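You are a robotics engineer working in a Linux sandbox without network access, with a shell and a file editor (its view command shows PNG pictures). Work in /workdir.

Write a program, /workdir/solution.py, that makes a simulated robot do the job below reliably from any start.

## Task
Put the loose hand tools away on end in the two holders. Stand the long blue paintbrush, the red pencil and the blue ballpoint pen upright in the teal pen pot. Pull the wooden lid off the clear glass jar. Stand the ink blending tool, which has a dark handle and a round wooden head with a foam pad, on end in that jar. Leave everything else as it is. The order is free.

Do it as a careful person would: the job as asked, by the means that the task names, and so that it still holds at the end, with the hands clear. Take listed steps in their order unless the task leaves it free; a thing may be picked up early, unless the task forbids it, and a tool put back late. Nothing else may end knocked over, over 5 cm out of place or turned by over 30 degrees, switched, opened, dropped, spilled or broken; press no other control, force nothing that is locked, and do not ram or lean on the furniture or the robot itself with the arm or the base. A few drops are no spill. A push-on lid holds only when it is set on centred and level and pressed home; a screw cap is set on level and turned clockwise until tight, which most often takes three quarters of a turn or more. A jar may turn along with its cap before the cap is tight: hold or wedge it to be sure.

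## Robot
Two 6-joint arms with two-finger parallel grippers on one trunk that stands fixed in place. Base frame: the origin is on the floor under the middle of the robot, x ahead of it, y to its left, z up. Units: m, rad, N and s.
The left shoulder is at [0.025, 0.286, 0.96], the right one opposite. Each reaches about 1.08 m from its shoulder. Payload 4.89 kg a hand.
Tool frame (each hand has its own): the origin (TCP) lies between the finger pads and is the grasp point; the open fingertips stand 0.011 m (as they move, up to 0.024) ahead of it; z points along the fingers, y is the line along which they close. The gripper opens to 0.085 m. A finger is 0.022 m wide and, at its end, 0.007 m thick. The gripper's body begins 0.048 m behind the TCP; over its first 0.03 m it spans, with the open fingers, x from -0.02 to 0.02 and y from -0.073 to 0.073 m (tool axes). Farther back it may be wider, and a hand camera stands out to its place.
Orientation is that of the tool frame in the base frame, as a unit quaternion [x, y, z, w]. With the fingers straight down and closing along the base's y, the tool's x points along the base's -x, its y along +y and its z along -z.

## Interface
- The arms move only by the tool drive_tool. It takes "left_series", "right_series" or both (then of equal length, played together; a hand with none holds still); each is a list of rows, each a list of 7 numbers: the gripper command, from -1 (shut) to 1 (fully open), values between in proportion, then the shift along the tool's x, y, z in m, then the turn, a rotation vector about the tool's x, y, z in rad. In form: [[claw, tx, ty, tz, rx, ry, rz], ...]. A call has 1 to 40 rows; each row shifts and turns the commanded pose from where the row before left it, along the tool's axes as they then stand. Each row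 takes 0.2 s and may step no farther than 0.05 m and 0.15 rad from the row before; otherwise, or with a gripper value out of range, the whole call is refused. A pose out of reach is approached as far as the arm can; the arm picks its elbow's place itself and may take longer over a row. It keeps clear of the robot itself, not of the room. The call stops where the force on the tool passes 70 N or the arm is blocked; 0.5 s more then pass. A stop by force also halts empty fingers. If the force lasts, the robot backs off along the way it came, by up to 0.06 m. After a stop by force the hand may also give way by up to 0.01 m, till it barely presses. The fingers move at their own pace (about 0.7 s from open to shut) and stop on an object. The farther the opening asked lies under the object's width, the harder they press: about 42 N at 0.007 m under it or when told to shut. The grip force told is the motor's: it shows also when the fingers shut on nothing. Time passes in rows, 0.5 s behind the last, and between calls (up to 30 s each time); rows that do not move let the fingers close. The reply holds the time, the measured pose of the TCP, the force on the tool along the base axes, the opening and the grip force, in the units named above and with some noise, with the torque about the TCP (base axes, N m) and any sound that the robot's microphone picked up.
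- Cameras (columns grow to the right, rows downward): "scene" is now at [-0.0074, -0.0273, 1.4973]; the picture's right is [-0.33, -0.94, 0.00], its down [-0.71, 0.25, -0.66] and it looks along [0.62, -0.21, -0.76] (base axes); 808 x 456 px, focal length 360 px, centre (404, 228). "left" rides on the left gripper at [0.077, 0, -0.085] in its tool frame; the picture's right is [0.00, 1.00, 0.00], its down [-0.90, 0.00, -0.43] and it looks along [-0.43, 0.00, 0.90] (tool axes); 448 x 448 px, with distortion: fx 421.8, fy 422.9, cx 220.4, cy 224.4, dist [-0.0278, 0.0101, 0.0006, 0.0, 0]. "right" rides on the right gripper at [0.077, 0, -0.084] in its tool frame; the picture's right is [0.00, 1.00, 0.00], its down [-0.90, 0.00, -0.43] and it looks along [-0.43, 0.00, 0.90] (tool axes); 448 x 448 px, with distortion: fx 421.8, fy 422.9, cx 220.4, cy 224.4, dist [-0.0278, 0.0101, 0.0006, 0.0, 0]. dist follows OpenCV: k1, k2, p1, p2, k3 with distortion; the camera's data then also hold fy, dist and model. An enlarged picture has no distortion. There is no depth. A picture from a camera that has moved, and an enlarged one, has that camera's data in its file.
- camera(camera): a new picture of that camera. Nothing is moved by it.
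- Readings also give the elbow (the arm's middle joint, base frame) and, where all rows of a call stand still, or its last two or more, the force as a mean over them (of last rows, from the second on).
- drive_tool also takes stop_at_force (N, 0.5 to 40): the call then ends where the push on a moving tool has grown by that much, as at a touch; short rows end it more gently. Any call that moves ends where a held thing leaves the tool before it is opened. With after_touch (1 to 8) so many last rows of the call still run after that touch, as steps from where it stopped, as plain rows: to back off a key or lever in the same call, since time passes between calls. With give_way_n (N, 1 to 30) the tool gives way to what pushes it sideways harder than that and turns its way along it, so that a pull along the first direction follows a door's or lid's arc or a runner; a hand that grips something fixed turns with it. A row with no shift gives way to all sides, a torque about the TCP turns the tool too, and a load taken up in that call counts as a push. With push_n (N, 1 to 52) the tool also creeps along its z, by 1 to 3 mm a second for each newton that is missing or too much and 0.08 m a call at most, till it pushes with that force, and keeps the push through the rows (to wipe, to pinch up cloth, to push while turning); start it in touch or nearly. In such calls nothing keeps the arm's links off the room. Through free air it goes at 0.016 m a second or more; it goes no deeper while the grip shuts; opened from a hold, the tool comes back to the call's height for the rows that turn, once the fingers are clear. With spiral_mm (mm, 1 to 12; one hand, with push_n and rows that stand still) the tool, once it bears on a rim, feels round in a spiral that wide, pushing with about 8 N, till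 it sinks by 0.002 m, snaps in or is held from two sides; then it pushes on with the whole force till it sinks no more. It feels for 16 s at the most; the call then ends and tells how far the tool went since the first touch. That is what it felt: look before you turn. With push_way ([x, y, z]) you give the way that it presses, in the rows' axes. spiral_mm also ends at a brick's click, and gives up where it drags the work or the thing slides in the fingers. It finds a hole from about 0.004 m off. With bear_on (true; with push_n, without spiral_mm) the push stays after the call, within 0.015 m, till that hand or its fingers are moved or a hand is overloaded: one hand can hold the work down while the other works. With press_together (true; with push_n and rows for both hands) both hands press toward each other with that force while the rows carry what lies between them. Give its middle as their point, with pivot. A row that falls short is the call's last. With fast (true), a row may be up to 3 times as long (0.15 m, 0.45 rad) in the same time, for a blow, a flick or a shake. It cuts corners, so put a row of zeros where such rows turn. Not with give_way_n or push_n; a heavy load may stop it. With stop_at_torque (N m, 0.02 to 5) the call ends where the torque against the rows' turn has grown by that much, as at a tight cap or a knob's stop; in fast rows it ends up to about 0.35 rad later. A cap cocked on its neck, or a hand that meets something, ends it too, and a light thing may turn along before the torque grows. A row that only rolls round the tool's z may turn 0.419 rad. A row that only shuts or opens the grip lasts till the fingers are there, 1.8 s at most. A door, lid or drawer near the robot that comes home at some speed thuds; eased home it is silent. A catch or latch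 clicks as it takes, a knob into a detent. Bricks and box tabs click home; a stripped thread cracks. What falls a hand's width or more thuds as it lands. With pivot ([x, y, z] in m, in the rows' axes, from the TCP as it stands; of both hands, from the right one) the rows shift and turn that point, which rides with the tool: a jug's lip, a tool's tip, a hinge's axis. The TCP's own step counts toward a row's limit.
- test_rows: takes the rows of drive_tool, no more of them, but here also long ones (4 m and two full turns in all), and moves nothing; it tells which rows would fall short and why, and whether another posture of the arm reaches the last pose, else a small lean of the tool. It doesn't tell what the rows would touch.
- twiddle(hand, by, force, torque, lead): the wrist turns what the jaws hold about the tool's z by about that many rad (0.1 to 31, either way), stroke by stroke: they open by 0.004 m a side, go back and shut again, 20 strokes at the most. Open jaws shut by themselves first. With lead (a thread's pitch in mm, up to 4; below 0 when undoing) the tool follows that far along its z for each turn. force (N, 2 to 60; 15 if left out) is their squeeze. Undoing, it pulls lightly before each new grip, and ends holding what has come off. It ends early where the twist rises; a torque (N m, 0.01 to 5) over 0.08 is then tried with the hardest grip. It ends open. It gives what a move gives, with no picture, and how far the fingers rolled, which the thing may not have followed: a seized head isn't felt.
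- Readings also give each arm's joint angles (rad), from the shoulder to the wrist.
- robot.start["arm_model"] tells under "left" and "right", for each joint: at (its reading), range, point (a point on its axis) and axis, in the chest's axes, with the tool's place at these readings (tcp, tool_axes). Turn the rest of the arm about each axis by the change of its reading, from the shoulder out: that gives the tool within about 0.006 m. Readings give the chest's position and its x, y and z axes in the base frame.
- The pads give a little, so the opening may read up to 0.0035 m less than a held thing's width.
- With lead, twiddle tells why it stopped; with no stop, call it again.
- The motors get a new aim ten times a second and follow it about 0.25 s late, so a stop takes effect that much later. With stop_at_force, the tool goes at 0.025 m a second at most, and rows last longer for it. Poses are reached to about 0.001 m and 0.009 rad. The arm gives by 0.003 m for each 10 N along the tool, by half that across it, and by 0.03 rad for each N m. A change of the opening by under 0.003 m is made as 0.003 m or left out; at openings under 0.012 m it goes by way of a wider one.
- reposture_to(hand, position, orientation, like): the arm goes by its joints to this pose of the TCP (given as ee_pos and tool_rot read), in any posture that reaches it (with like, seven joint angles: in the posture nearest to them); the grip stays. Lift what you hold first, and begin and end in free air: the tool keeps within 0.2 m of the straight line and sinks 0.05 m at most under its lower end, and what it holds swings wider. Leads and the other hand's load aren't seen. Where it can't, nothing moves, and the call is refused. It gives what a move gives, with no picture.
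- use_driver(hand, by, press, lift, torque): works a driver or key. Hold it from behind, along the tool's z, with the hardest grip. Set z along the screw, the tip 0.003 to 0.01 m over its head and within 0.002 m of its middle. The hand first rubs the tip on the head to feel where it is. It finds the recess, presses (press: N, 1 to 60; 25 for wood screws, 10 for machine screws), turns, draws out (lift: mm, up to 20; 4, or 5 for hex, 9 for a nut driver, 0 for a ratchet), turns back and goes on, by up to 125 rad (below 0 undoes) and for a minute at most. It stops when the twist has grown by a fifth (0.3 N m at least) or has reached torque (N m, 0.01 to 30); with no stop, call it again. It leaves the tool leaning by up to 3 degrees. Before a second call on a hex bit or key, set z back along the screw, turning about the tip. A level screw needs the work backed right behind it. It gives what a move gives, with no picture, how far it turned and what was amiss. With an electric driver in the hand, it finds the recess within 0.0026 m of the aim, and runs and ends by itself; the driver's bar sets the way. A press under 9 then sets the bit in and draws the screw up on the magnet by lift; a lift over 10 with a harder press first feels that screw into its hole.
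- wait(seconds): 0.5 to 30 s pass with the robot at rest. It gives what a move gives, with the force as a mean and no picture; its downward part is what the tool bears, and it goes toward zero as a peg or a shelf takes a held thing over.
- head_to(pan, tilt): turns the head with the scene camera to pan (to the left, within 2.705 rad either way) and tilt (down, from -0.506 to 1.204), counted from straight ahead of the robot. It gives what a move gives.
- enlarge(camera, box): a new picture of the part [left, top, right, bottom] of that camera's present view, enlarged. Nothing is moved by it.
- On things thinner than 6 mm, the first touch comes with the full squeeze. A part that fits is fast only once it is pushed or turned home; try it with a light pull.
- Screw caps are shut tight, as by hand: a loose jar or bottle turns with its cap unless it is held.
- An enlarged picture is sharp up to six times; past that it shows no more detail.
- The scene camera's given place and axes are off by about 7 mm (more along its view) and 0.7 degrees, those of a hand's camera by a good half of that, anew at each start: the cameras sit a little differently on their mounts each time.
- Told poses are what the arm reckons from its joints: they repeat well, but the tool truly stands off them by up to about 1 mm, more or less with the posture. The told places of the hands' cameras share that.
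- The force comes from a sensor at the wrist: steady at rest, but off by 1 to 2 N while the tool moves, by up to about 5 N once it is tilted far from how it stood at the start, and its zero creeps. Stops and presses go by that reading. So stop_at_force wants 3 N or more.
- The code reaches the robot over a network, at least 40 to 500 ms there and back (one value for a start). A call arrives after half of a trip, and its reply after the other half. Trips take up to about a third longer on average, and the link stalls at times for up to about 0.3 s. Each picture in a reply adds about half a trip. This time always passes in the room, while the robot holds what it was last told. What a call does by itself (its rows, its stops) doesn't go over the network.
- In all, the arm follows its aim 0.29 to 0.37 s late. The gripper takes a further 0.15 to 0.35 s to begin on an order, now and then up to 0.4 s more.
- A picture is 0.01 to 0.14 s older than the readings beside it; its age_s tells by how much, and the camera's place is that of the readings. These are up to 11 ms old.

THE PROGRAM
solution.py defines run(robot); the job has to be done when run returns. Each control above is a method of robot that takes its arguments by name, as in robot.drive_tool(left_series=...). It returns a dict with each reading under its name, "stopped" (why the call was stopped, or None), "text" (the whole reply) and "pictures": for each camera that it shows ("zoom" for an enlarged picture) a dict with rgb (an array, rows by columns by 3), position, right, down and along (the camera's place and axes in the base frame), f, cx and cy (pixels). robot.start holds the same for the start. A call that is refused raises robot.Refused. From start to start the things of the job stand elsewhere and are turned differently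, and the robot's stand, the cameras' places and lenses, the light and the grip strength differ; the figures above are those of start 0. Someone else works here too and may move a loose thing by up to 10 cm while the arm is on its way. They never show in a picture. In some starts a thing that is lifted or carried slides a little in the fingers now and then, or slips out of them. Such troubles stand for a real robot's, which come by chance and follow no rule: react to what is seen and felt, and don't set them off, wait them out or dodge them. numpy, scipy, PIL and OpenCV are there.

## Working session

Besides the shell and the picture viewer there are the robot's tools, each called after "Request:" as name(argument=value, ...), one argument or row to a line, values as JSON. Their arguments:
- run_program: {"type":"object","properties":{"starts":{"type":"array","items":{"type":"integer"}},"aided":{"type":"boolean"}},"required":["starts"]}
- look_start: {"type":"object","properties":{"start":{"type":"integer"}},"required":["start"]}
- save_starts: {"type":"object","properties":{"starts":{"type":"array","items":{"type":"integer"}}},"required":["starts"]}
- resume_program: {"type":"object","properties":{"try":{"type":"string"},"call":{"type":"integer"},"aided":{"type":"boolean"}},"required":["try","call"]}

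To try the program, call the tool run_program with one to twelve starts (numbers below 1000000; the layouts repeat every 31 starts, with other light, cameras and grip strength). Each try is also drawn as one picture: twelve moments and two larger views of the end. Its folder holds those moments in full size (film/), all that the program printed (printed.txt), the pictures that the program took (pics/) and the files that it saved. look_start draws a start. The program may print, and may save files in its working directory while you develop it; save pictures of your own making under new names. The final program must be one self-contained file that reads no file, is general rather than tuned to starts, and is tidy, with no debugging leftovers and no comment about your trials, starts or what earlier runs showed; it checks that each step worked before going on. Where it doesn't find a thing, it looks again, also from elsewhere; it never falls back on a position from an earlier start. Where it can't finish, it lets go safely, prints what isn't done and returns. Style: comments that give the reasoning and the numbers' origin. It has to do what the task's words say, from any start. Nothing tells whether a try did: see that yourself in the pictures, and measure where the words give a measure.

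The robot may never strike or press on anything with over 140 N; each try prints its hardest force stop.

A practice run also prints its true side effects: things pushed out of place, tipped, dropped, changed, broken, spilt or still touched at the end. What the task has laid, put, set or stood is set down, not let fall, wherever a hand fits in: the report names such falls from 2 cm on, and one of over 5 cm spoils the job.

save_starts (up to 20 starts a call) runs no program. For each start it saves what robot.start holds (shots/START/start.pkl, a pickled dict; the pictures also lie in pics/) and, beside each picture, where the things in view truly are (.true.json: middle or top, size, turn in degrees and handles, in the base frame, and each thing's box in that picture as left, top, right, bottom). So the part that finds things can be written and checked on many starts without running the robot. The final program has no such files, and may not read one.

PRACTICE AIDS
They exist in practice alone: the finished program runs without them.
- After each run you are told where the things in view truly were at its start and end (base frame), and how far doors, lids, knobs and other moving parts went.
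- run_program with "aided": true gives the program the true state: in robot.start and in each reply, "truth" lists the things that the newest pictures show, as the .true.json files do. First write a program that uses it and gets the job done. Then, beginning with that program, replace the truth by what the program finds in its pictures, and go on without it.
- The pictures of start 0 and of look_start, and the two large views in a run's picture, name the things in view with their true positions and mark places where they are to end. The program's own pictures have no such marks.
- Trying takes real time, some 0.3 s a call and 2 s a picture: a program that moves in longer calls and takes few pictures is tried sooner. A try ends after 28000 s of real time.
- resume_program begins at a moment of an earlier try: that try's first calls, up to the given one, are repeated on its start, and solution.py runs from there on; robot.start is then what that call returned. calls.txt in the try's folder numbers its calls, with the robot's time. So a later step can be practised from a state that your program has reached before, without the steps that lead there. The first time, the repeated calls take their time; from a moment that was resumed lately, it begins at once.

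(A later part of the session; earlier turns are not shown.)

```bash
cd /workdir && cat src/70_job.py
```

```text
# ---------------------------------------------------------------------------------------------
# The job.
# ---------------------------------------------------------------------------------------------

class Job:
    """Surveys the table, does the next step that is still open, and so on until none is left."""

    MOST_TRIES = 7          # of one step
    SURVEY, LAST_LOOK = "survey the table", "take a last look at the holders"

    def __init__(self, robot):
        self.room = Room()
        self.rig = Rig(robot, self.room)
        self.planner = Planner(self.rig)
        self.eyes = Eyes(self.rig, self.planner)
        self.held = {}              # by hand: the tool in it and its line in the hand's frame
        self.jar_home = None        # where the jar stood, as long as it has been carried off
        self.checked = False        # whether both holders were looked at since the last step

    # ----- Small moves

    def set_down(self, hand, pose, window):
        """Lower the hand until it touches, which has to be within a window round this pose."""
        touched = self.rig.feel(hand, shifted(pose, -window * UP), 2 * window)
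        if not touched:
            raise Trouble(f"the {hand} hand met nothing on its way down")
        if self.rig.pose(hand)[2, 3] - pose[2, 3] > window:
            raise Trouble(f"the {hand} hand met something too soon on its way down")

    def expect_grip(self, hand, width, what):
        """The pads give by up to 0.0035 m, and a tapered thing is gripped a little off its place."""
        if abs(self.rig.width(hand) - width) > min(0.006, 0.7 * width):
            raise Trouble(f"the {what} is not in the {hand} hand")

    def release(self, hand, opening):
        self.rig.grip(hand, opening)
        self.rig.load[hand] = EMPTY
        self.held.pop(hand, None)

    def hold(self, hand, tool, held):
        self.held[hand] = tool, held
        self.rig.load[hand] = tool.spheres(held)

    # ----- The jar and its lid

    def enclose(self, hand, pose, run, name):
        """Slide the open fingers over a can along their length, and grip.

        They clear it by only 0.0025 m a side. If one touches, the hand tries a little to the side.
        """
        for aside in (0, 0.002, -0.002, 0.004, -0.004):
            goal = shifted(pose, aside * pose[:3, 1])
            self.rig.glide(hand, backed(goal, run))
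            if not self.rig.feel(hand, goal, run):
                self.rig.grip(hand, 0)
                self.expect_grip(hand, 2 * CAN_RADIUS, name)
                return
            self.rig.glide(hand, backed(goal, run))
        raise Trouble(f"the {hand} hand did not get round the {name}")

    def take_can(self, hand, grip, name):
        """Grip the jar or the lid from above. Returns the wrist's force from before."""
        planned = self.room.cans[name].centre
        self.rig.asked[hand] = FULL_OPENING
        self.rig.travel(hand, backed(grip, 0.085))
        seen = self.eyes.spot_can([self.eyes.snap(hand)], name, planned, 0.03)
        if seen is None or flat_distance(seen, planned) > 0.015:
            raise Trouble(f"the {name} is not where it was")
        empty = self.rig.force(hand)
        self.enclose(hand, shifted(grip, seen - planned), GRIP_DEPTH[self.room.kind(name)] + 0.01, name)
        return empty

    def carry_jar(self, carry):
        """Carry the gripped jar along its way and stand it at the end."""
        hand, _, way, lift = carry
        start, can = self.rig.pose(hand), self.room.cans["jar"]
        stations = [shifted(start, point - can.centre + lift * UP) for point in [can.centre, *way[1:]]]
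        goal = shifted(stations[-1], -lift * UP)
        self.eyes.confirm(hand, goal, ["jar"])
        try:
            self.rig.glide(hand, stations[0], 0.1)
            path = np.concatenate([straight(a, b) for a, b in zip(stations, stations[1:])])
            if self.rig.follow(hand, path, 0.35):
                raise Trouble("carrying the jar was stopped")
            self.set_down(hand, goal, LIFTS[0] - 0.002)
            self.expect_grip(hand, 2 * CAN_RADIUS, "jar")
        finally:
            self.room.put_can("jar", can.centre + self.rig.pose(hand)[:3, 3] - start[:3, 3], can.bore < 0)

    def open_jar(self):
        rig, room = self.rig, self.room
        self.eyes.inspect("jar")
        self.rig.park_both()
        if room.jar_is_open():
            return
        plan = with_least_lift(self.planner.opening)
        if plan is None:
            raise Trouble("the hands cannot both get at the jar")
        top, side, way = plan.carry.hand, OTHER[plan.carry.hand], plan.carry.way
        empty = self.take_can(top, plan.carry.grip, "jar")
        if len(way) > 1:
            if self.jar_home is None:
                self.jar_home = room.cans["jar"].centre
            self.carry_jar(plan.carry)
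        centre = room.cans["jar"].centre
        side_grip = shifted(plan.side, centre - way[-1])
        rig.asked[side] = FULL_OPENING
        rig.travel(side, backed(side_grip, SIDE_RUN))
        self.enclose(side, side_grip, 0.045, "jar")

        grip = rig.pose(top)
        self.eyes.lid_pulled = True
        rig.glide(top, shifted(grip, PULL * UP), 0.08)
        self.expect_grip(top, 2 * CAN_RADIUS, "lid")
        self.release(side, FULL_OPENING)
        rig.glide(side, backed(rig.pose(side), SIDE_RUN))
        # The lid weighs 0.5 N, and 3.3 N with the jar hanging from it.
        if empty[2] - rig.force(top)[2] > 1.9:
            raise Trouble("the lid did not come off")
        room.put_can("jar", centre)
        rig.park(side)
        self.lay_lid(top, shifted(grip, -LID_DROP * UP), centre, way)

    def lay_lid(self, hand, grip, centre, way):
        """Lay the held lid down clear of the jar, of its old place and of the way between them.

        `grip` is the pose that the hand would have if the lid lay on the table at `centre`.
        """
        rig, half = self.rig, HEIGHT["lid"] / 2
        ring = to_local(grip, centre + half * UP + (CAN_RADIUS - half) * heading(circle(8)))
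        rig.load[hand] = np.column_stack([ring, np.full(len(ring), half)])
        home = [] if self.jar_home is None else [self.jar_home]
        # The lid crosses at the height of the pull, above both cans. If one of them turns out to
        # have been moved, the lid's place is chosen anew.
        for _ in range(3):
            rest = self.planner.lid_rest(hand, grip, centre, home + way + [self.room.cans["jar"].centre])
            if rest is None:
                raise Trouble("there is no place for the lid")
            rig.travel(hand, shifted(rest, (LID_DROP + PULL) * UP), 0.5, low=True)
            with contextlib.suppress(Trouble):
                self.eyes.confirm(hand, rest)
                break
        self.set_down(hand, rest, 0.012)
        self.expect_grip(hand, 2 * CAN_RADIUS, "lid")
        self.room.put_can("lid", to_base(rig.pose(hand), ring.mean(0)))
        self.release(hand, FULL_OPENING)
        rig.glide(hand, backed(rig.pose(hand), 0.05))

    def lid_in_the_way(self):
        """Whether the lid has fallen or been moved against a loose tool, or into the jar's place."""
        room = self.room
        if "lid" not in room.cans:
            return False
        centre, settled = room.cans["lid"].centre, [*room.cans, *room.inside("pot"), *room.inside("jar")]
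        at_home = self.jar_home is not None and flat_distance(centre, self.jar_home) < 2 * CAN_RADIUS
        return at_home or room.things_gap(centre + 0.005 * UP, settled) < CAN_RADIUS + 0.005

    def move_lid(self):
        self.eyes.inspect("lid")
        self.rig.park_both()
        plan = self.planner.lid_grip()
        if plan is None:
            raise Trouble("no hand can take the lid")
        hand = plan[0]
        self.take_can(*plan, "lid")
        grip, centre = self.rig.pose(hand), self.room.cans.pop("lid").centre
        self.rig.glide(hand, shifted(grip, PULL * UP), 0.2)
        self.expect_grip(hand, 2 * CAN_RADIUS, "lid")
        self.lay_lid(hand, grip, centre, [self.room.cans["jar"].centre])

    def return_jar(self):
        self.eyes.inspect("jar")
        self.rig.park_both()
        if flat_distance(self.room.cans["jar"].centre, self.jar_home) > 0.02:
            goal = self.planner.jar_place(self.jar_home)
            if goal is None:
                raise Trouble("something is in the jar's place")
            carry = with_least_lift(functools.partial(self.planner.jar_move, goal))
            if carry is None:
                raise Trouble("there is no way back for the jar")
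            self.take_can(carry.hand, carry.grip, "jar")
            self.carry_jar(carry)
            self.release(carry.hand, FULL_OPENING)
            self.rig.glide(carry.hand, backed(self.rig.pose(carry.hand), 0.06))
        self.jar_home = None

    # ----- The tools

    def look_again(self, hand, tool, line):
        """The line of a tool on the table, as seen by the hand that is about to take it."""
        line, score = find_again(self.eyes.snap(hand), tool, line)
        if score < LEAST_PART_FIT:
            raise Trouble(f"the {tool.name} is not where it was")
        return line

    def pick(self, tool, pinch, onward=None):
        """Pinch a lying tool off the table and lift it. `onward` is the pose that it then goes to."""
        rig, hand, line = self.rig, pinch.hand, self.room.tools[tool.name][1]
        opening, width = working_opening(tool, pinch.along), 2 * tool.radius(pinch.along)
        rig.asked[hand] = opening
        rig.travel(hand, shifted(pick_pose(tool, line, pinch), HOVER * UP))
        self.eyes.confirm(hand, onward)
        line = self.look_again(hand, tool, line)
        pose = pick_pose(tool, line, pinch)
        rig.glide(hand, shifted(pose, (HOVER - 0.01) * UP))
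        # The table is felt for. The fingers then rise by as much as they grow in closing, and 0.001 m.
        rise = (tip_ahead(width) - tip_ahead(opening)) * np.cos(pinch.tilt) + 0.001
        self.set_down(hand, shifted(pose, -rise * UP), 0.005)
        rig.glide(hand, shifted(pose, max(rig.pose(hand)[2, 3] + rise - pose[2, 3], 0) * UP), 0.1)
        rig.grip(hand, 0)
        self.expect_grip(hand, width, tool.name)
        self.hold(hand, tool, line_to_local(pose, line))
        del self.room.tools[tool.name]
        rig.glide(hand, shifted(pose, 0.03 * UP), 0.2)
        self.expect_grip(hand, width, tool.name)

    def take(self, tool, taking, pinch=None):
        """Take a tool deep between the pads: from the other hand's pinch, or else from where it stands."""
        rig, (hand, hold, roll), giver = self.rig, taking, OTHER[taking.hand]
        line = line_to_base(rig.pose(giver), self.held[giver][1]) if pinch else self.room.tools[tool.name][1]
        opening = rig.asked[hand] = working_opening(tool, tool.grip)
        rig.travel(hand, backed(holding(line, hold, roll), TAKE_RUN))
        # A pinched tool that is still there is within a few mm of its place. This hand sees it
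        # nearly end on and could not tell that better.
        if pinch:
            self.expect_grip(giver, 2 * tool.radius(pinch.along), tool.name)
        elif tool.name not in self.room.inside(tool.holder):
            line = self.look_again(hand, tool, line)
        pose = holding(line, hold, roll)
        rig.glide(hand, backed(pose, TAKE_RUN - 0.01))
        try:
            if rig.feel(hand, pose, 0.005):
                raise Trouble(f"the fingers met something at the {tool.name}")
            rig.grip(hand, 0)
            self.expect_grip(hand, 2 * tool.radius(tool.grip), tool.name)
        except Trouble:
            rig.grip(hand, opening)
            rig.line(hand, backed(pose, TAKE_RUN), 0.2)
            raise
        self.hold(hand, tool, hold)
        if pinch:
            self.release(giver, working_opening(tool, pinch.along))
            rig.glide(giver, backed(rig.pose(giver), HOVER))
            rig.park(giver)
        else:
            clear = shifted(pose, self.planner.way_out(tool, line))
            del self.room.tools[tool.name]
            rig.glide(hand, shifted(pose, 0.005 * UP), 0.1)
            rig.glide(hand, clear, 0.2)
        self.expect_grip(hand, 2 * tool.radius(tool.grip), tool.name)

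    def grasp(self, tool):
        """Get a tool into a deep grip. Returns the hand, or None if it was only laid in a freer place."""
        line = self.room.tools[tool.name][1]
        if stands(line):
            taking = self.planner.taking(tool, line)
            if taking:
                self.take(tool, taking)
                return taking.hand
        elif plan := self.planner.handover(tool, line):
            self.pick(tool, plan.pinch, plan.offer)
            self.rig.travel(plan.pinch.hand, plan.offer, 0.6, low=True)
            self.take(tool, plan.taking, plan.pinch)
            return plan.taking.hand
        elif pinches := self.planner.pinches(tool, line):
            self.pick(tool, pinches[0][1])
            self.let_go(pinches[0][1].hand)
            return None
        raise Trouble(f"no hand can take the {tool.name}")

    def insert(self, hand):
        """Stand the held tool in its holder."""
        rig, (tool, held) = self.rig, self.held[hand]
        width = rig.width(hand)
        plan = self.planner.insertion(hand, tool, held, rig.pose(hand))
        # The tool may slide on the way, or the holder be moved: look until a look changes little.
        for _ in range(4):
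            if not np.isfinite(plan.cost):
                raise Trouble(f"the {tool.name} cannot be brought into the {tool.holder}")
            # The margin of a way covers the last 0.02 m of a slide.
            rig.travel(hand, plan.above, 0.5, [(0.02 - tool.spare) * held.axis])
            held = self.eyes.watch(hand, tool, held)
            self.hold(hand, tool, held)
            rig.park(OTHER[hand])
            plan = self.planner.insertion(hand, tool, held, rig.pose(hand), plan.choice)
            if np.isfinite(plan.cost) and len(straight(rig.pose(hand), plan.above)) < 5:
                break
        else:
            raise Trouble(f"the {tool.name} did not settle over the {tool.holder}")
        rig.glide(hand, plan.above)
        try:
            self.set_down(hand, plan.down, 0.025)
            self.expect_grip(hand, width, tool.name)
            self.eyes.confirm(hand)         # the bare table would feel the same as the holder's floor
        except Trouble:
            rig.line(hand, plan.above, 0.2)
            raise
        # The touch tells where the floor is along the tool; it is leaned about that point.
        down = shifted(plan.down, (rig.pose(hand)[2, 3] - plan.down[2, 3] + 0.0005) * UP)
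        leaned = plan.leaned @ np.linalg.inv(plan.down) @ down
        rig.glide(hand, leaned, 0.1)
        self.room.tools[tool.name] = tool, line_to_base(plan.leaned, held)
        self.release(hand, release_opening(tool))
        rig.glide(hand, shifted(leaned, (plan.away - plan.leaned)[:3, 3]), 0.15)

    def brush_needs_righting(self):
        """Whether the brush has slid in the pot, and a hand can get at it.

        The other rods reach too little over the rim to be taken again.
        """
        if BRUSH.name not in self.room.inside("pot"):
            return False
        line = self.room.tools[BRUSH.name][1]
        slid = angle_between(line.axis, UP) > 0.4       # midway between how it is left and its far rest
        return slid and self.planner.taking(BRUSH, line) is not None

    def put_away(self, tool):
        """Take a tool to its holder. If the brush slides in the pot meanwhile, it is stood anew."""
        self.eyes.inspect(tool.holder)
        self.eyes.inspect(tool.name)
        if tool.name in self.room.inside(tool.holder):
            return
        for _ in range(4):
            self.rig.park_both()
            hand = self.grasp(tool)
            if hand is None:
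                return
            self.insert(hand)
            self.rig.park(hand)
            self.eyes.check_holder(tool.holder)
            if not self.brush_needs_righting():
                return
            tool = BRUSH
            self.eyes.inspect("pot")
            self.eyes.check_holder("pot")

    # ----- The whole

    def let_go(self, hand):
        """Put down what a hand still holds, open it and draw it clear."""
        rig = self.rig
        if rig.asked[hand] == 0 and rig.width(hand) > 0.002:
            if hand in self.held:
                with contextlib.suppress(Trouble):      # failing that, it is put down where it is
                    rig.park(OTHER[hand])
                    pose = self.planner.laying(hand, *self.held[hand])
                    if pose is not None:
                        rig.travel(hand, shifted(pose, HOVER * UP), 0.5, low=True)
            pose = rig.pose(hand)
            rig.feel(hand, shifted(pose, (TABLE - pose[2, 3]) * UP), 0.0)
        if rig.asked[hand] == 0:
            self.release(hand, min(rig.width(hand) + 0.012, FULL_OPENING))
        rig.draw_clear(hand)

    def check(self):
        for holder in ("jar", "pot"):
            self.eyes.check_holder(holder)
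        self.checked = True

    def open_steps(self):
        """What is left to do, in the best order: a description, an action and whether it can be done now."""
        room, steps = self.room, []
        if self.eyes.head_shift is None:
            steps.append(("calibrate the cameras", self.eyes.align, True))
        if self.lid_in_the_way():
            steps.append(("lay the lid aside", self.move_lid, True))
        for tool in TOOLS:
            if tool.name not in room.tools:         # hidden from the head; the arms must know to avoid it
                steps.append((f"find the {tool.name}", functools.partial(self.eyes.inspect, tool.name), True))
        if not room.jar_is_open():
            steps.append(("pull the lid off the jar", self.open_jar, True))
        if self.jar_home is not None:
            steps.append(("put the jar back in its place", self.return_jar, True))
        for tool in TOOLS:
            if tool.name not in room.inside(tool.holder):
                ready = room.jar_is_open() if tool.holder == "jar" else "pot" in room.cans
                action = functools.partial(self.put_away, tool)
                steps.append((f"stand the {tool.name} in the {tool.holder}", action, ready))
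        if not self.checked:
            steps.append((self.LAST_LOOK, self.check, True))
        return steps

    def free_hands(self):
        """Leave both hands empty and clear. The empty one goes first, so that the other has room."""
        for hand in sorted(HANDS, key=lambda hand: hand in self.held):
            try:
                self.let_go(hand)
            except (Trouble, self.rig.robot.Refused) as trouble:
                print(f"Could not free the {hand} hand: {trouble}")

    def work(self):
        tries, failures = Counter(), Counter()
        while failures[self.SURVEY] < self.MOST_TRIES:
            name = self.SURVEY
            try:
                self.rig.park_both()
                self.eyes.survey()
                steps = [step for step in self.open_steps() if step[2] and tries[step[0]] < self.MOST_TRIES]
                if not steps:
                    break
                # A step that keeps failing waits for the others, which may clear its way.
                steps.sort(key=lambda step: (step[0] == self.LAST_LOOK, failures[step[0]] // 3))
                name, action, _ = steps[0]
                tries[name] += 1
                self.planner.whim, self.checked = 0.3 * failures[name], False
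                action()
            except Exception as trouble:        # whatever went wrong, no hand may be left holding on
                print(f"Could not {name}: {trouble}")
                failures[name] += 1
                self.free_hands()
        left = [name for name, _, _ in self.open_steps()]
        print("Not done: " + "; ".join(left) if left else "The job is done.")


def run(robot):
    Job(robot).work()
```

```bash
cd /workdir && tail -75 runs/048_start548/calls.txt | cut -c1-220; ls shots | head -50; cat dev/r513.py | head -60
```

```text
514 1090.2 s camera
515 1091.0 s test_rows
516 1096.2 s drive_tool
517 1096.3 s camera
518 1097.1 s test_rows
519 1101.2 s drive_tool
520 1104.9 s drive_tool
521 1107.8 s drive_tool
522 1108.0 s test_rows
523 1109.8 s drive_tool
524 1109.9 s test_rows
525 1111.5 s drive_tool
526 1111.6 s enlarge
527 1111.9 s enlarge
528 1112.2 s enlarge
529 1113.9 s test_rows
530 1118.9 s drive_tool
531 1121.6 s drive_tool
532 1121.7 s camera
533 1122.4 s test_rows
534 1125.0 s drive_tool
535 1126.7 s drive_tool
536 1126.8 s camera
537 1127.4 s test_rows
538 1133.3 s drive_tool
539 1137.0 s drive_tool
540 1140.6 s drive_tool
541 1140.8 s test_rows
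542 1142.5 s drive_tool
543 1142.7 s test_rows
544 1144.4 s drive_tool
545 1144.5 s enlarge
546 1144.8 s enlarge
547 1145.2 s enlarge
548 1147.2 s test_rows
549 1150.6 s drive_tool
550 1153.3 s drive_tool
551 1153.4 s camera
552 1154.2 s test_rows
553 1157.1 s drive_tool
554 1161.1 s drive_tool
555 1161.2 s camera
556 1162.0 s test_rows
557 1166.7 s drive_tool
558 1170.4 s drive_tool
559 1174.0 s drive_tool
560 1174.1 s test_rows
561 1175.8 s drive_tool
562 1176.0 s test_rows
563 1177.8 s drive_tool
564 1177.9 s enlarge
565 1178.2 s enlarge
566 1178.5 s enlarge
567 1180.7 s test_rows
568 1183.9 s drive_tool
569 1184.0 s camera
570 1184.6 s test_rows
571 1187.7 s drive_tool
572 1187.9 s test_rows
573 1191.8 s drive_tool
574 1194.2 s drive_tool
575 1194.3 s camera
576 1196.1 s test_rows
577 1198.0 s drive_tool
578 1198.2 s camera
579 1198.9 s test_rows
580 1202.5 s drive_tool
581 1202.6 s test_rows
582 1205.5 s drive_tool
583 1205.7 s camera
584 1210.6 s test_rows
585 1213.5 s drive_tool
586 1213.7 s enlarge
587 1214.0 s enlarge
588 1214.4 s enlarge
0
1
10
11
12
13
14
15
16
17
18
19
2
20
21
22
23
24
25
26
27
28
29
3
30
4
5
6
7
8
9
exec(open('/workdir/dev/sim.py').read().split("def main")[0])
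def rd(n):
    d=json.load(open(f'/workdir/runs/044_start513/pics/{n}.json')); d={k:(np.array(v) if isinstance(v,list) else v) for k,v in d.items()}
    d['rgb']=cv2.imread(f'/workdir/runs/044_start513/pics/{n}.png')[:,:,::-1].copy(); return d
robot=Fake(pickle.load(open(f'/workdir/shots/17/start.pkl','rb'))); job=Job(robot); room,rig,eyes=job.room,job.rig,job.eyes; robot.rig=rig; robot.job=job; job.now=''
print(json.load(open('/workdir/runs/044_start513/pics/124_zoom.json')))
tiles=[eyes.develop('scene',rd(n)) for n in ('124_zoom','125_zoom','126_zoom')]
eyes.measure_strip(tiles[1]); print(room.edge,room.back)
for k in ('pot','jar','lid'): 
    c=eyes.fit_can(tiles,k,TABLE_MIDDLE,ANYWHERE); print(k,c)
    if c is not None: room.put_can(k,c)
for n,l in eyes.spot_tools(tiles,TABLE_MIDDLE,ANYWHERE).items(): room.tools[n]=TOOL_NAMED[n],l; print(n,TOOL_NAMED[n].middle(l))
rig.park_both()
start,goal=room.cans['jar'].centre,on_table([.842,-.453])
P=job.planner
for hand in HANDS:
    g,c=P.top_grips(hand,start,'jar'); print(hand,len(g), len(g) and np.isfinite(P.rate_top(hand,shifted(g,goal-start))).sum())
t=time.time(); c=with_least_lift(functools.partial(P.jar_move,P.jar_place(goal))); print(c.hand,c.lift,np.array(c.way)[:,:2].T,time.time()-t)
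```

```bash
cd /workdir && cat dev/sim.py; cat src/20_arm.py; cat src/10_geometry.py | sed -n 1,106p
```

```text
"""kinematic stand-in: whole job with true perception; reports troubles, least clearances, loaded times"""
exec(open('/workdir/dev/lib.py').read())
import os,json,pickle,types,io,traceback
class Fake:
    class Refused(Exception): pass
    def __init__(s,start): s.start=start; s.r=dict(start); s.t=0; s.bad=[]; s.loaded={}; s.sweep={}; s.guard=0; s.log=[]
    def test_rows(s,**k): return {'text':'ok'}
    def drive_tool(s,left_series=None,right_series=None,**o):
        hand='left' if left_series else 'right'; rows=np.array(left_series or right_series); rig=s.rig
        assert len(rows)<=40 and np.linalg.norm(rows[:,1:4],axis=1).max()<=.05 and np.linalg.norm(rows[:,4:],axis=1).max()<=.15
        P=rig.pose(hand); path=[]
        for r in rows:
            M=np.eye(4); M[:3,:3]=Rotation.from_rotvec(r[4:]).as_matrix(); M[:3,3]=r[1:4]; P=P@M; path.append(P)
        q,ok=rig.arms[hand].inverse(np.array(path)); s.t+=.2*len(rows)+.8
        st='/'.join(f.name for f in traceback.extract_stack() if f.name in ('open_jar','lay_lid','return_jar','pick','take','grasp','insert','let_go','watch','check_holder','inspect','park','travel','take_can','move_lid','confirm'))
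        if len(rig.load[hand]): k=s.job.held[hand][0].name[:4]+('P' if 'grasp' in st else '') if hand in s.job.held else 'lid'; s.loaded[k]=s.loaded.get(k,0)+.2*len(rows)*(np.abs(rows[:,1:]).max()>0)
        if 'travel' in st and 'park' not in st:
            qq=np.vstack([rig.arms[hand].inverse(rig.pose(hand))[0],q]); c,rr=rig.body(hand,qq)
            sw=(flat_distance(c[1:],c[:-1])*rig.room.in_doubt(c[1:],rr,[n for n in rig.room.cans if n!='lid'])).max(-1).sum(); k=st.replace('/travel','').split('/')[-1]
            s.sweep[k]=s.sweep.get(k,0)+sw; s.guard+=bool(o)
        if len(rig.load[hand]) and np.abs(rows[:,1:]).max()>0 and os.environ.get('LOAD'):
            k=(s.job.held[hand][0].name[:4]+('P' if 'take' not in st and 'insert' not in st else '')) if hand in s.job.held else 'lid'
            for P_ in path:
                c=to_base(P_,rig.load[hand][:,:3]); s.log.append((k,c[:,0].mean()-rig.room.edge,c[:,0].min()-rig.room.edge,c[:,2].min()-TABLE,flat_distance(c[0],rig.room.cans['jar' if 'ink' in k else 'pot'].centre)))
        lim=rig.arms[hand].limits; over=np.maximum(lim[:,0]-q,q-lim[:,1]).max()
        if over>.03: s.bad.append('limit %.2f j%d %s'%(over,np.maximum(lim[:,0]-q,q-lim[:,1]).max(0).argmax(),st))
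        w=(rows[0,0]+1)/2*.085; r=dict(s.r); 
        if w>0: r[hand+'_grip_width']=w
        g=spheres_gap(*rig.arms[hand].spheres(q,gripper_spheres(rig.width(hand))),*rig.body(OTHER[hand],loaded=False)).min()
        if g<.003: s.bad.append('arms %.0f %s'%(g*1000,st))
        ig=[s.job.now]+['jar']*('jar' in st)+['lid']*('_lid' in st)
        g=rig.clearance(hand,q,load=EMPTY,ignore=ig,low=True,other=False).min()
        if g<-.001: s.bad.append('room %.0f %s %s'%(g*1000,s.job.now,st))
        r.update({hand+'_joint angles':np.insert(q[-1],2,0),hand+'_ee_pos':P[:3,3],hand+'_tool_rot':Rotation.from_matrix(P[:3,:3]).as_quat(),'stopped':None})
        s.r=r; return r
def truth(s):
    T={}
    for c in ('scene','left','right'):
        for t in json.load(open(f'/workdir/shots/{s}/pics/000_{c}.true.json'))['things']: T[t['name']]=t
    return T
def main(seed):
    if os.environ.get('OLD'):
        tv=Rig.travel.__dict__.get('o',Rig.travel)
        def travel0(s,h,g,pace=1.0,slides=(),low=False): return tv(s,h,g,pace,slides,True)
        travel0.o=tv; Rig.travel=travel0
    s=seed%31; T=truth(s); rnd=np.random.default_rng(seed)
    robot=Fake(pickle.load(open(f'/workdir/shots/{s}/start.pkl','rb'))); job=Job(robot); room,rig,eyes=job.room,job.rig,job.eyes; robot.rig=rig; robot.job=job; job.now=''
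    room.edge=T['ink blending tool']['centre'][0]-0.165+rnd.normal(0,.004); room.back=room.edge+0.28
    room.put_can('pot',np.array(T['teal pen pot']['centre'])); room.put_can('jar',np.array(T['glass storage jar']['centre']),True)
    for n,tool in TN.items(): room.tools[tool.name]=(tool,true_line(T[n]))
    moved=''
    if seed>=31:      # someone has moved a thing
        for _ in range(300):
            n=rnd.choice(list(room.tools)+list(room.cans)); d=rnd.uniform(.04,.1)*heading(rnd.uniform(0,7))
            if n in room.cans:
                c=room.cans[n].centre+d
                if room.free_radius(c,[n])>.05: room.put_can(n,c,n=='jar'); moved=n; break
            else:
                tool,l=room.tools[n]; l=tool.lying(tool.middle(l)+d,azimuth_of(l.axis)+rnd.normal(0,.3))
                if room.free_radius(tool.points(l),[n]).min()>.02: room.tools[n]=tool,l; moved=n; break
    eyes.head_shift=np.zeros(3); eyes.survey=lambda:None; pic0=types.SimpleNamespace(erase=lambda *a:0)
    eyes.snap=lambda h:types.SimpleNamespace(position=to_base(rig.pose(h),CAMERA_PLACE),erase=lambda *a:0); eyes.zoom=lambda p:(robot.bad.append('head view'),pic0)[1]
    def fit_can(pics,kind,near,reach):
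        if kind=='closed jar' and reach==.015: return None
        return room.cans[kind.split()[-1]].centre
    eyes.fit_can=fit_can; eyes.spot_tools=lambda *a:{n:l for n,(t,l) in room.tools.items()}
    G=globals(); G['find_again']=lambda p,t,l:(l,1); G['find_held']=lambda p,t,pose,e:(e,1)
    def upright(p,tool,c,e):
        if tool is INK or flat_distance(e.foot,c)>.028: return e,1
        a=heading(azimuth_of(e.axis)+rnd.normal(0,.2)); f=c+FLOOR*UP-.032*a
        return (Line(f,unit(.066*a+.094*UP)),1) if rnd.random()<.07 else (e,1)
    G['find_upright']=upright
    rig.feel=lambda h,goal,last:bool(rig.line(h,goal,.2)) if last else False
    job.set_down=lambda h,pose,w:rig.line(h,pose,.2)
    def eg(h,w,what): robot.r[h+'_grip_width']=w; rig.reading=robot.r
    job.expect_grip=eg
    lg=job.release
    def release(hand,o):
        if hand in job.held and OTHER[hand] not in job.held and job.held[hand][0].name not in room.tools:
            t,l=job.held[hand]; l=line_to_base(rig.pose(hand),l); room.tools[t.name]=t,(l if stands(l) else t.lying(t.middle(l),azimuth_of(l.axis))); robot.bad.append('laid '+t.name)
        lg(hand,o)
    job.release=release
    if os.environ.get('DROP'):
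        ll=job.lay_lid; n=[0]
        def lay_lid(hand,grip,c,way):
            n[0]+=1
            if n[0]>1: robot.bad.append('relaid'); return ll(hand,grip,c,way)
            for _ in range(500):
                to=job.jar_home if job.jar_home is not None and rnd.random()<.6 else (lambda t:t[0].point(t[1],rnd.random()*t[0].length))(list(room.tools.values())[rnd.integers(4)])
                p=on_table(to+rnd.normal(0,.025,3))
                if room.things_gap(p+.005*UP,[BRUSH.name,PEN.name,PENCIL.name])>.04 and p[0]>room.edge+.02: break
            room.put_can('lid',p); job.release(hand,FULL_OPENING); raise Trouble('lid fell')
        job.lay_lid=lay_lid
        cj=job.carry_jar
        def carry_jar(c):
            if c.lift>.02: robot.bad.append('lift %.3f'%c.lift)
            cj(c)
        job.carry_jar=carry_jar
    pa=job.put_away
    def put_away(tool): job.now=tool.name; pa(tool)
    job.put_away=put_away
    t0=time.process_time(); out=io.StringIO()
    with contextlib.redirect_stdout(out):
        try: job.work()
        except Exception: print(traceback.format_exc()[-600:])
    if os.environ.get('LOAD'): pickle.dump(robot.log,open('/tmp/load_%d.pkl'%seed,'wb'))
    txt=out.getvalue().replace('The job is done.\n','').replace('Could not ','').strip().replace('\n',' || ')
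    return '%3d %-6s t%.0f cpu%.0f %s %s %s'%(seed,moved[:6],robot.t,time.process_time()-t0,'guard%d '%robot.guard+' '.join('%s:%.0f'%(k,v*100) for k,v in robot.sweep.items() if v>.01),robot.bad or '',txt[:600])
if __name__=='__main__':
    import multiprocessing as mp
    a=sys.argv[1:]; seeds=range(int(a[1]),int(a[2])) if a[0]=='r' else [int(x) for x in a]
    with mp.Pool(2) as p:
        for o in p.imap(main,seeds): print(o,flush=True)
# ---------------------------------------------------------------------------------------------
# The arms: kinematics and a body of spheres, to plan moves that keep off the room.
# ---------------------------------------------------------------------------------------------

FULL_OPENING = 0.085
PAD_HALF_WIDTH = 0.011
CAMERA_PLACE = np.array([0.077, 0, -0.085])
SQUINT = 0.365          # from the fingers' direction to the middle of the view that they leave free


def tip_ahead(opening):
    """How far the fingertips stand ahead of the TCP. They swing on links of 0.057 m, which
    gives the told 0.011 m when open and 0.024 m when shut."""
    return 0.024 - 0.057 + np.sqrt(0.057 ** 2 - (opening / 2 - 0.006) ** 2)


def gripper_spheres(opening):
    """Rows of x, y, z and radius in the tool frame. The fingers' 16 rows come first."""
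    tip, half = tip_ahead(opening), opening / 2
    rows = []
    for side in (-1, 1):
        for x in (-0.0075, 0.0075):
            rows += [[x, side * (half + 0.0035), tip - back, 0.0035] for back in (0.0035, 0.015)]
        rows += [[x, side * (half + 0.007), tip - 0.03, 0.008] for x in (-0.005, 0.005)]
        rows += [[x, side * (half + 0.016), tip - 0.05, 0.014] for x in (-0.006, 0.006)]
    for side in (-1, 1):
        rows += [[0, side * (0.5 * half + 0.032), -0.062, 0.021], [0, side * 0.04, -0.088, 0.022]]
    rows += [[0, 0, -0.078, 0.028], [0, 0, -0.105, 0.04], [0, 0, -0.135, 0.042]]
    rows += [[0.082, 0, -0.096, 0.028], [0.05, 0, -0.115, 0.018]]    # the camera and its bracket
    return np.array(rows)


FINGER_SPHERES = 16
WRIST_SPHERES = 12      # the last of an arm's spheres


class Arm:
    """One arm, in the posture family that it starts in: elbow up and wrist unflipped."""

    # Joints are kept this far inside their ranges. The elbow (third) and the wrist's bend
    # (fifth) also keep off their singular, stretched-out positions.
    JOINT_MARGIN = 0.12
    LEAST_ELBOW = 0.3
    LEAST_WRIST = 0.3
    MOST_WRIST = 2.48       # from 2.5 rad on, the controller finds the hand too near the forearm
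    MOST_ROLL = 2.93        # the controller turns the last joint by up to 2.967 rad

    def __init__(self, model, chest):
        used = [0, 1, 3, 4, 5, 6]                   # the third of the seven joints is fixed
        points = np.array(model["point"])[used]
        self.side = np.sign(points[0, 1])
        self.base = points[0] + chest
        lengths = np.linalg.norm(np.diff(points, axis=0), axis=1)
        across = -self.side * np.array(model["axis"][1])
        self.shoulder_in, self.elbow_in, _, self.wrist_in = (points[1:5] - points[0]) @ across
        self.upper = np.sqrt(lengths[1] ** 2 - (self.shoulder_in - self.elbow_in) ** 2)
        self.fore = lengths[2]
        self.link = abs((points[5] - points[4]) @ np.array(model["axis"][5]))
        self.tool = abs((np.array(model["tcp"]) - points[4]) @ np.array(model["axis"][6]))
        self.limits = np.array(model["range"])[used] + [self.JOINT_MARGIN, -self.JOINT_MARGIN]
        self.limits[2, 0] = self.LEAST_ELBOW
        self.limits[4] = self.LEAST_WRIST, self.MOST_WRIST
        self.limits[5] = -self.MOST_ROLL, self.MOST_ROLL

    def _skeleton(self, q):
        out = heading(-self.side * q[..., 0])
        left = np.cross(UP, out)
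        inward = -self.side * left

        def slanted(angle):
            return np.sin(angle)[..., None] * out + np.cos(angle)[..., None] * UP

        upper = self.upper * slanted(q[..., 1])
        shoulder = self.base + self.shoulder_in * inward
        elbow = self.base + self.elbow_in * inward + upper
        wrist1 = elbow + self.fore * slanted(q[..., 1] + q[..., 2])
        wrist2 = wrist1 + (self.wrist_in - self.elbow_in) * inward
        link = slanted(q[..., 1] + q[..., 2] - q[..., 3] + np.pi / 2)
        centre = wrist2 + self.link * link
        z = np.sin(q[..., 4, None]) * np.cross(left, link) + np.cos(q[..., 4, None]) * inward
        x = -np.cos(q[..., 5, None]) * link + self.side * np.sin(q[..., 5, None]) * np.cross(z, link)
        # Each link as a capsule: its two ends, its radius and how many spheres stand for it.
        capsules = [(shoulder, shoulder + upper, 0.062, 6),
                    (shoulder + upper, elbow, 0.065, 3),
                    (elbow, wrist1, 0.046, 9),
                    (wrist1 - 0.015 * inward, wrist2, 0.046, 4),
                    (wrist2 - 0.015 * link, centre, 0.046, 4),
                    (centre - 0.015 * z, centre + 0.08 * z, 0.043, 4)]
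        return make_pose(centre + self.tool * z, np.cross(z, x), z), capsules

    def forward(self, q):
        return self._skeleton(q)[0]

    def inverse(self, pose):
        """Joint angles for the poses, and whether each is within reach and the limits."""
        x, z = pose[..., :3, 0], pose[..., :3, 2]
        centre = pose[..., :3, 3] - self.tool * z - self.base
        sideways = self.wrist_in / np.maximum(np.linalg.norm(centre[..., :2], axis=-1), 1e-6)
        azimuth = azimuth_of(centre) + self.side * np.arcsin(np.minimum(sideways, 1))
        out = heading(azimuth)
        left = np.cross(UP, out)
        link = unit(np.cross(z, left))
        wrist = centre - self.link * link
        r, h = dot(wrist, out), wrist[..., 2]
        cosine = (r * r + h * h - self.upper ** 2 - self.fore ** 2) / (2 * self.upper * self.fore)
        elbow = np.arccos(np.clip(cosine, -1, 1))
        bend = np.arctan2(self.fore * np.sin(elbow), self.upper + self.fore * np.cos(elbow))
        lift = np.arctan2(r, h) - bend
        pitch = lift + elbow - np.arctan2(dot(link, out), link[..., 2]) + np.pi / 2
        lowest = self.limits[3].mean() - np.pi
        q = np.stack([-self.side * azimuth, lift, elbow, (pitch - lowest) % (2 * np.pi) + lowest,
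                      np.arccos(np.clip(-self.side * dot(z, left), -1, 1)),
                      np.arctan2(self.side * dot(x, np.cross(z, link)), -dot(x, link))], -1)
        return q, (sideways < 1) & np.all((q >= self.limits[:, 0]) & (q <= self.limits[:, 1]), -1)

    def strain(self, q):
        """A cost that is 0 for easy postures and grows to 1 for each joint at its limit."""
        room = np.minimum(q - self.limits[:, 0], self.limits[:, 1] - q)
        return np.sum(np.clip(1 - room / 0.45, 0, 1) ** 2, -1)

    def spheres(self, q, on_tool):
        """Centres and radii of the spheres that ride on the tool, and then of the links."""
        pose, capsules = self._skeleton(q)
        centres = [to_base(pose[..., None, :, :], on_tool[:, :3])]
        radii = [on_tool[:, 3]]
        for a, b, radius, count in capsules:
            centres.append(a[..., None, :] + np.linspace(0, 1, count)[:, None] * (b - a)[..., None, :])
            radii.append(np.full(count, radius))
        return np.concatenate(centres, -2), np.concatenate(radii)


# ---------------------------------------------------------------------------------------------
# Poses are 4 x 4 matrices in the base frame. Most helpers also take stacks of them.
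# ---------------------------------------------------------------------------------------------

def unit(v):
    v = np.asarray(v, float)
    return v / np.maximum(np.linalg.norm(v, axis=-1, keepdims=True), 1e-12)


def dot(a, b):
    return np.sum(a * b, axis=-1)


def heading(angle):
    """The level unit vector at this angle from the base's x."""
    angle = np.asarray(angle, float)
    return np.stack([np.cos(angle), np.sin(angle), np.zeros_like(angle)], -1)


def angle_between(a, b):
    return np.arccos(np.clip(dot(unit(a), unit(b)), -1, 1))


def flat_distance(a, b):
    return np.linalg.norm(np.asarray(a)[..., :2] - np.asarray(b)[..., :2], axis=-1)


def make_pose(origin, y_axis, z_axis):
    origin, y, z = np.broadcast_arrays(origin, unit(y_axis), unit(z_axis))
    pose = np.zeros(origin.shape[:-1] + (4, 4))
    pose[..., :3, :] = np.stack([np.cross(y, z), y, z, origin], -1)
    pose[..., 3, 3] = 1
    return pose


def reaching(origin, azimuth, tilt=0.0, flip=1):
    """The hand with its fingers tilted from straight down toward an azimuth, closing on a level
    line. The camera is on the upper side, or with flip -1 on the lower."""
    tilt, flip, way = np.asarray(tilt)[..., None], np.asarray(flip)[..., None], heading(azimuth)
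    return make_pose(origin, flip * np.cross(way, UP), np.sin(tilt) * way - np.cos(tilt) * UP)


def azimuth_of(v):
    return np.arctan2(v[..., 1], v[..., 0])


def combinations(*choices):
    """Every combination of the choices, as one flat array for each."""
    return [grid.ravel() for grid in np.meshgrid(*choices, indexing="ij")]


def circle(count):
    return np.arange(count) * 2 * np.pi / count


def shifted(pose, by):
    by = np.asarray(by, float)
    pose = np.array(np.broadcast_to(pose, np.broadcast_shapes(pose.shape[:-2], by.shape[:-1]) + (4, 4)))
    pose[..., :3, 3] += by
    return pose


def backed(pose, distance):
    """The pose drawn back along its fingers."""
    return shifted(pose, -np.asarray(distance)[..., None] * pose[..., :3, 2])


def turned(pose, turn, about):
    """The pose turned by a rotation vector (base axes) about a point."""
    rotation = Rotation.from_rotvec(turn).as_matrix()
    motion = np.zeros(rotation.shape[:-2] + (4, 4))
    motion[..., :3, :3] = rotation
    motion[..., :3, 3] = about - np.einsum("...ij,...j->...i", rotation, about)
    motion[..., 3, 3] = 1
    return motion @ pose


def to_base(pose, point):
    return np.einsum("...ij,...j->...i", pose[..., :3, :3], point) + pose[..., :3, 3]


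def to_local(pose, point):
    return np.einsum("...ji,...j->...i", pose[..., :3, :3], point - pose[..., :3, 3])


def straight(start, end, spacing=0.01):
    """Poses on the straight way between two; 1 rad of turn counts as 0.3 m."""
    turn = Rotation.from_matrix(end[:3, :3] @ start[:3, :3].T).as_rotvec()
    shift = end[:3, 3] - start[:3, 3]
    count = int(max(np.linalg.norm(shift), 0.3 * np.linalg.norm(turn)) / spacing) + 2
    share = np.linspace(0, 1, count)[:, None]
    return shifted(turned(start, share * turn, start[:3, 3]), share * shift)


def rows_along(path):
    """The shift and the turn from each pose of a path to the next, along its own axes."""
    steps = np.linalg.inv(path[:-1]) @ path[1:]
    return np.hstack([steps[:, :3, 3], Rotation.from_matrix(steps[:, :3, :3]).as_rotvec()])


def segment_distance(points, a, b):
    span = b - a
    share = np.clip(dot(points - a, span) / max(dot(span, span), 1e-12), 0, 1)
    return np.linalg.norm(points - a - share[..., None] * span, axis=-1)
```

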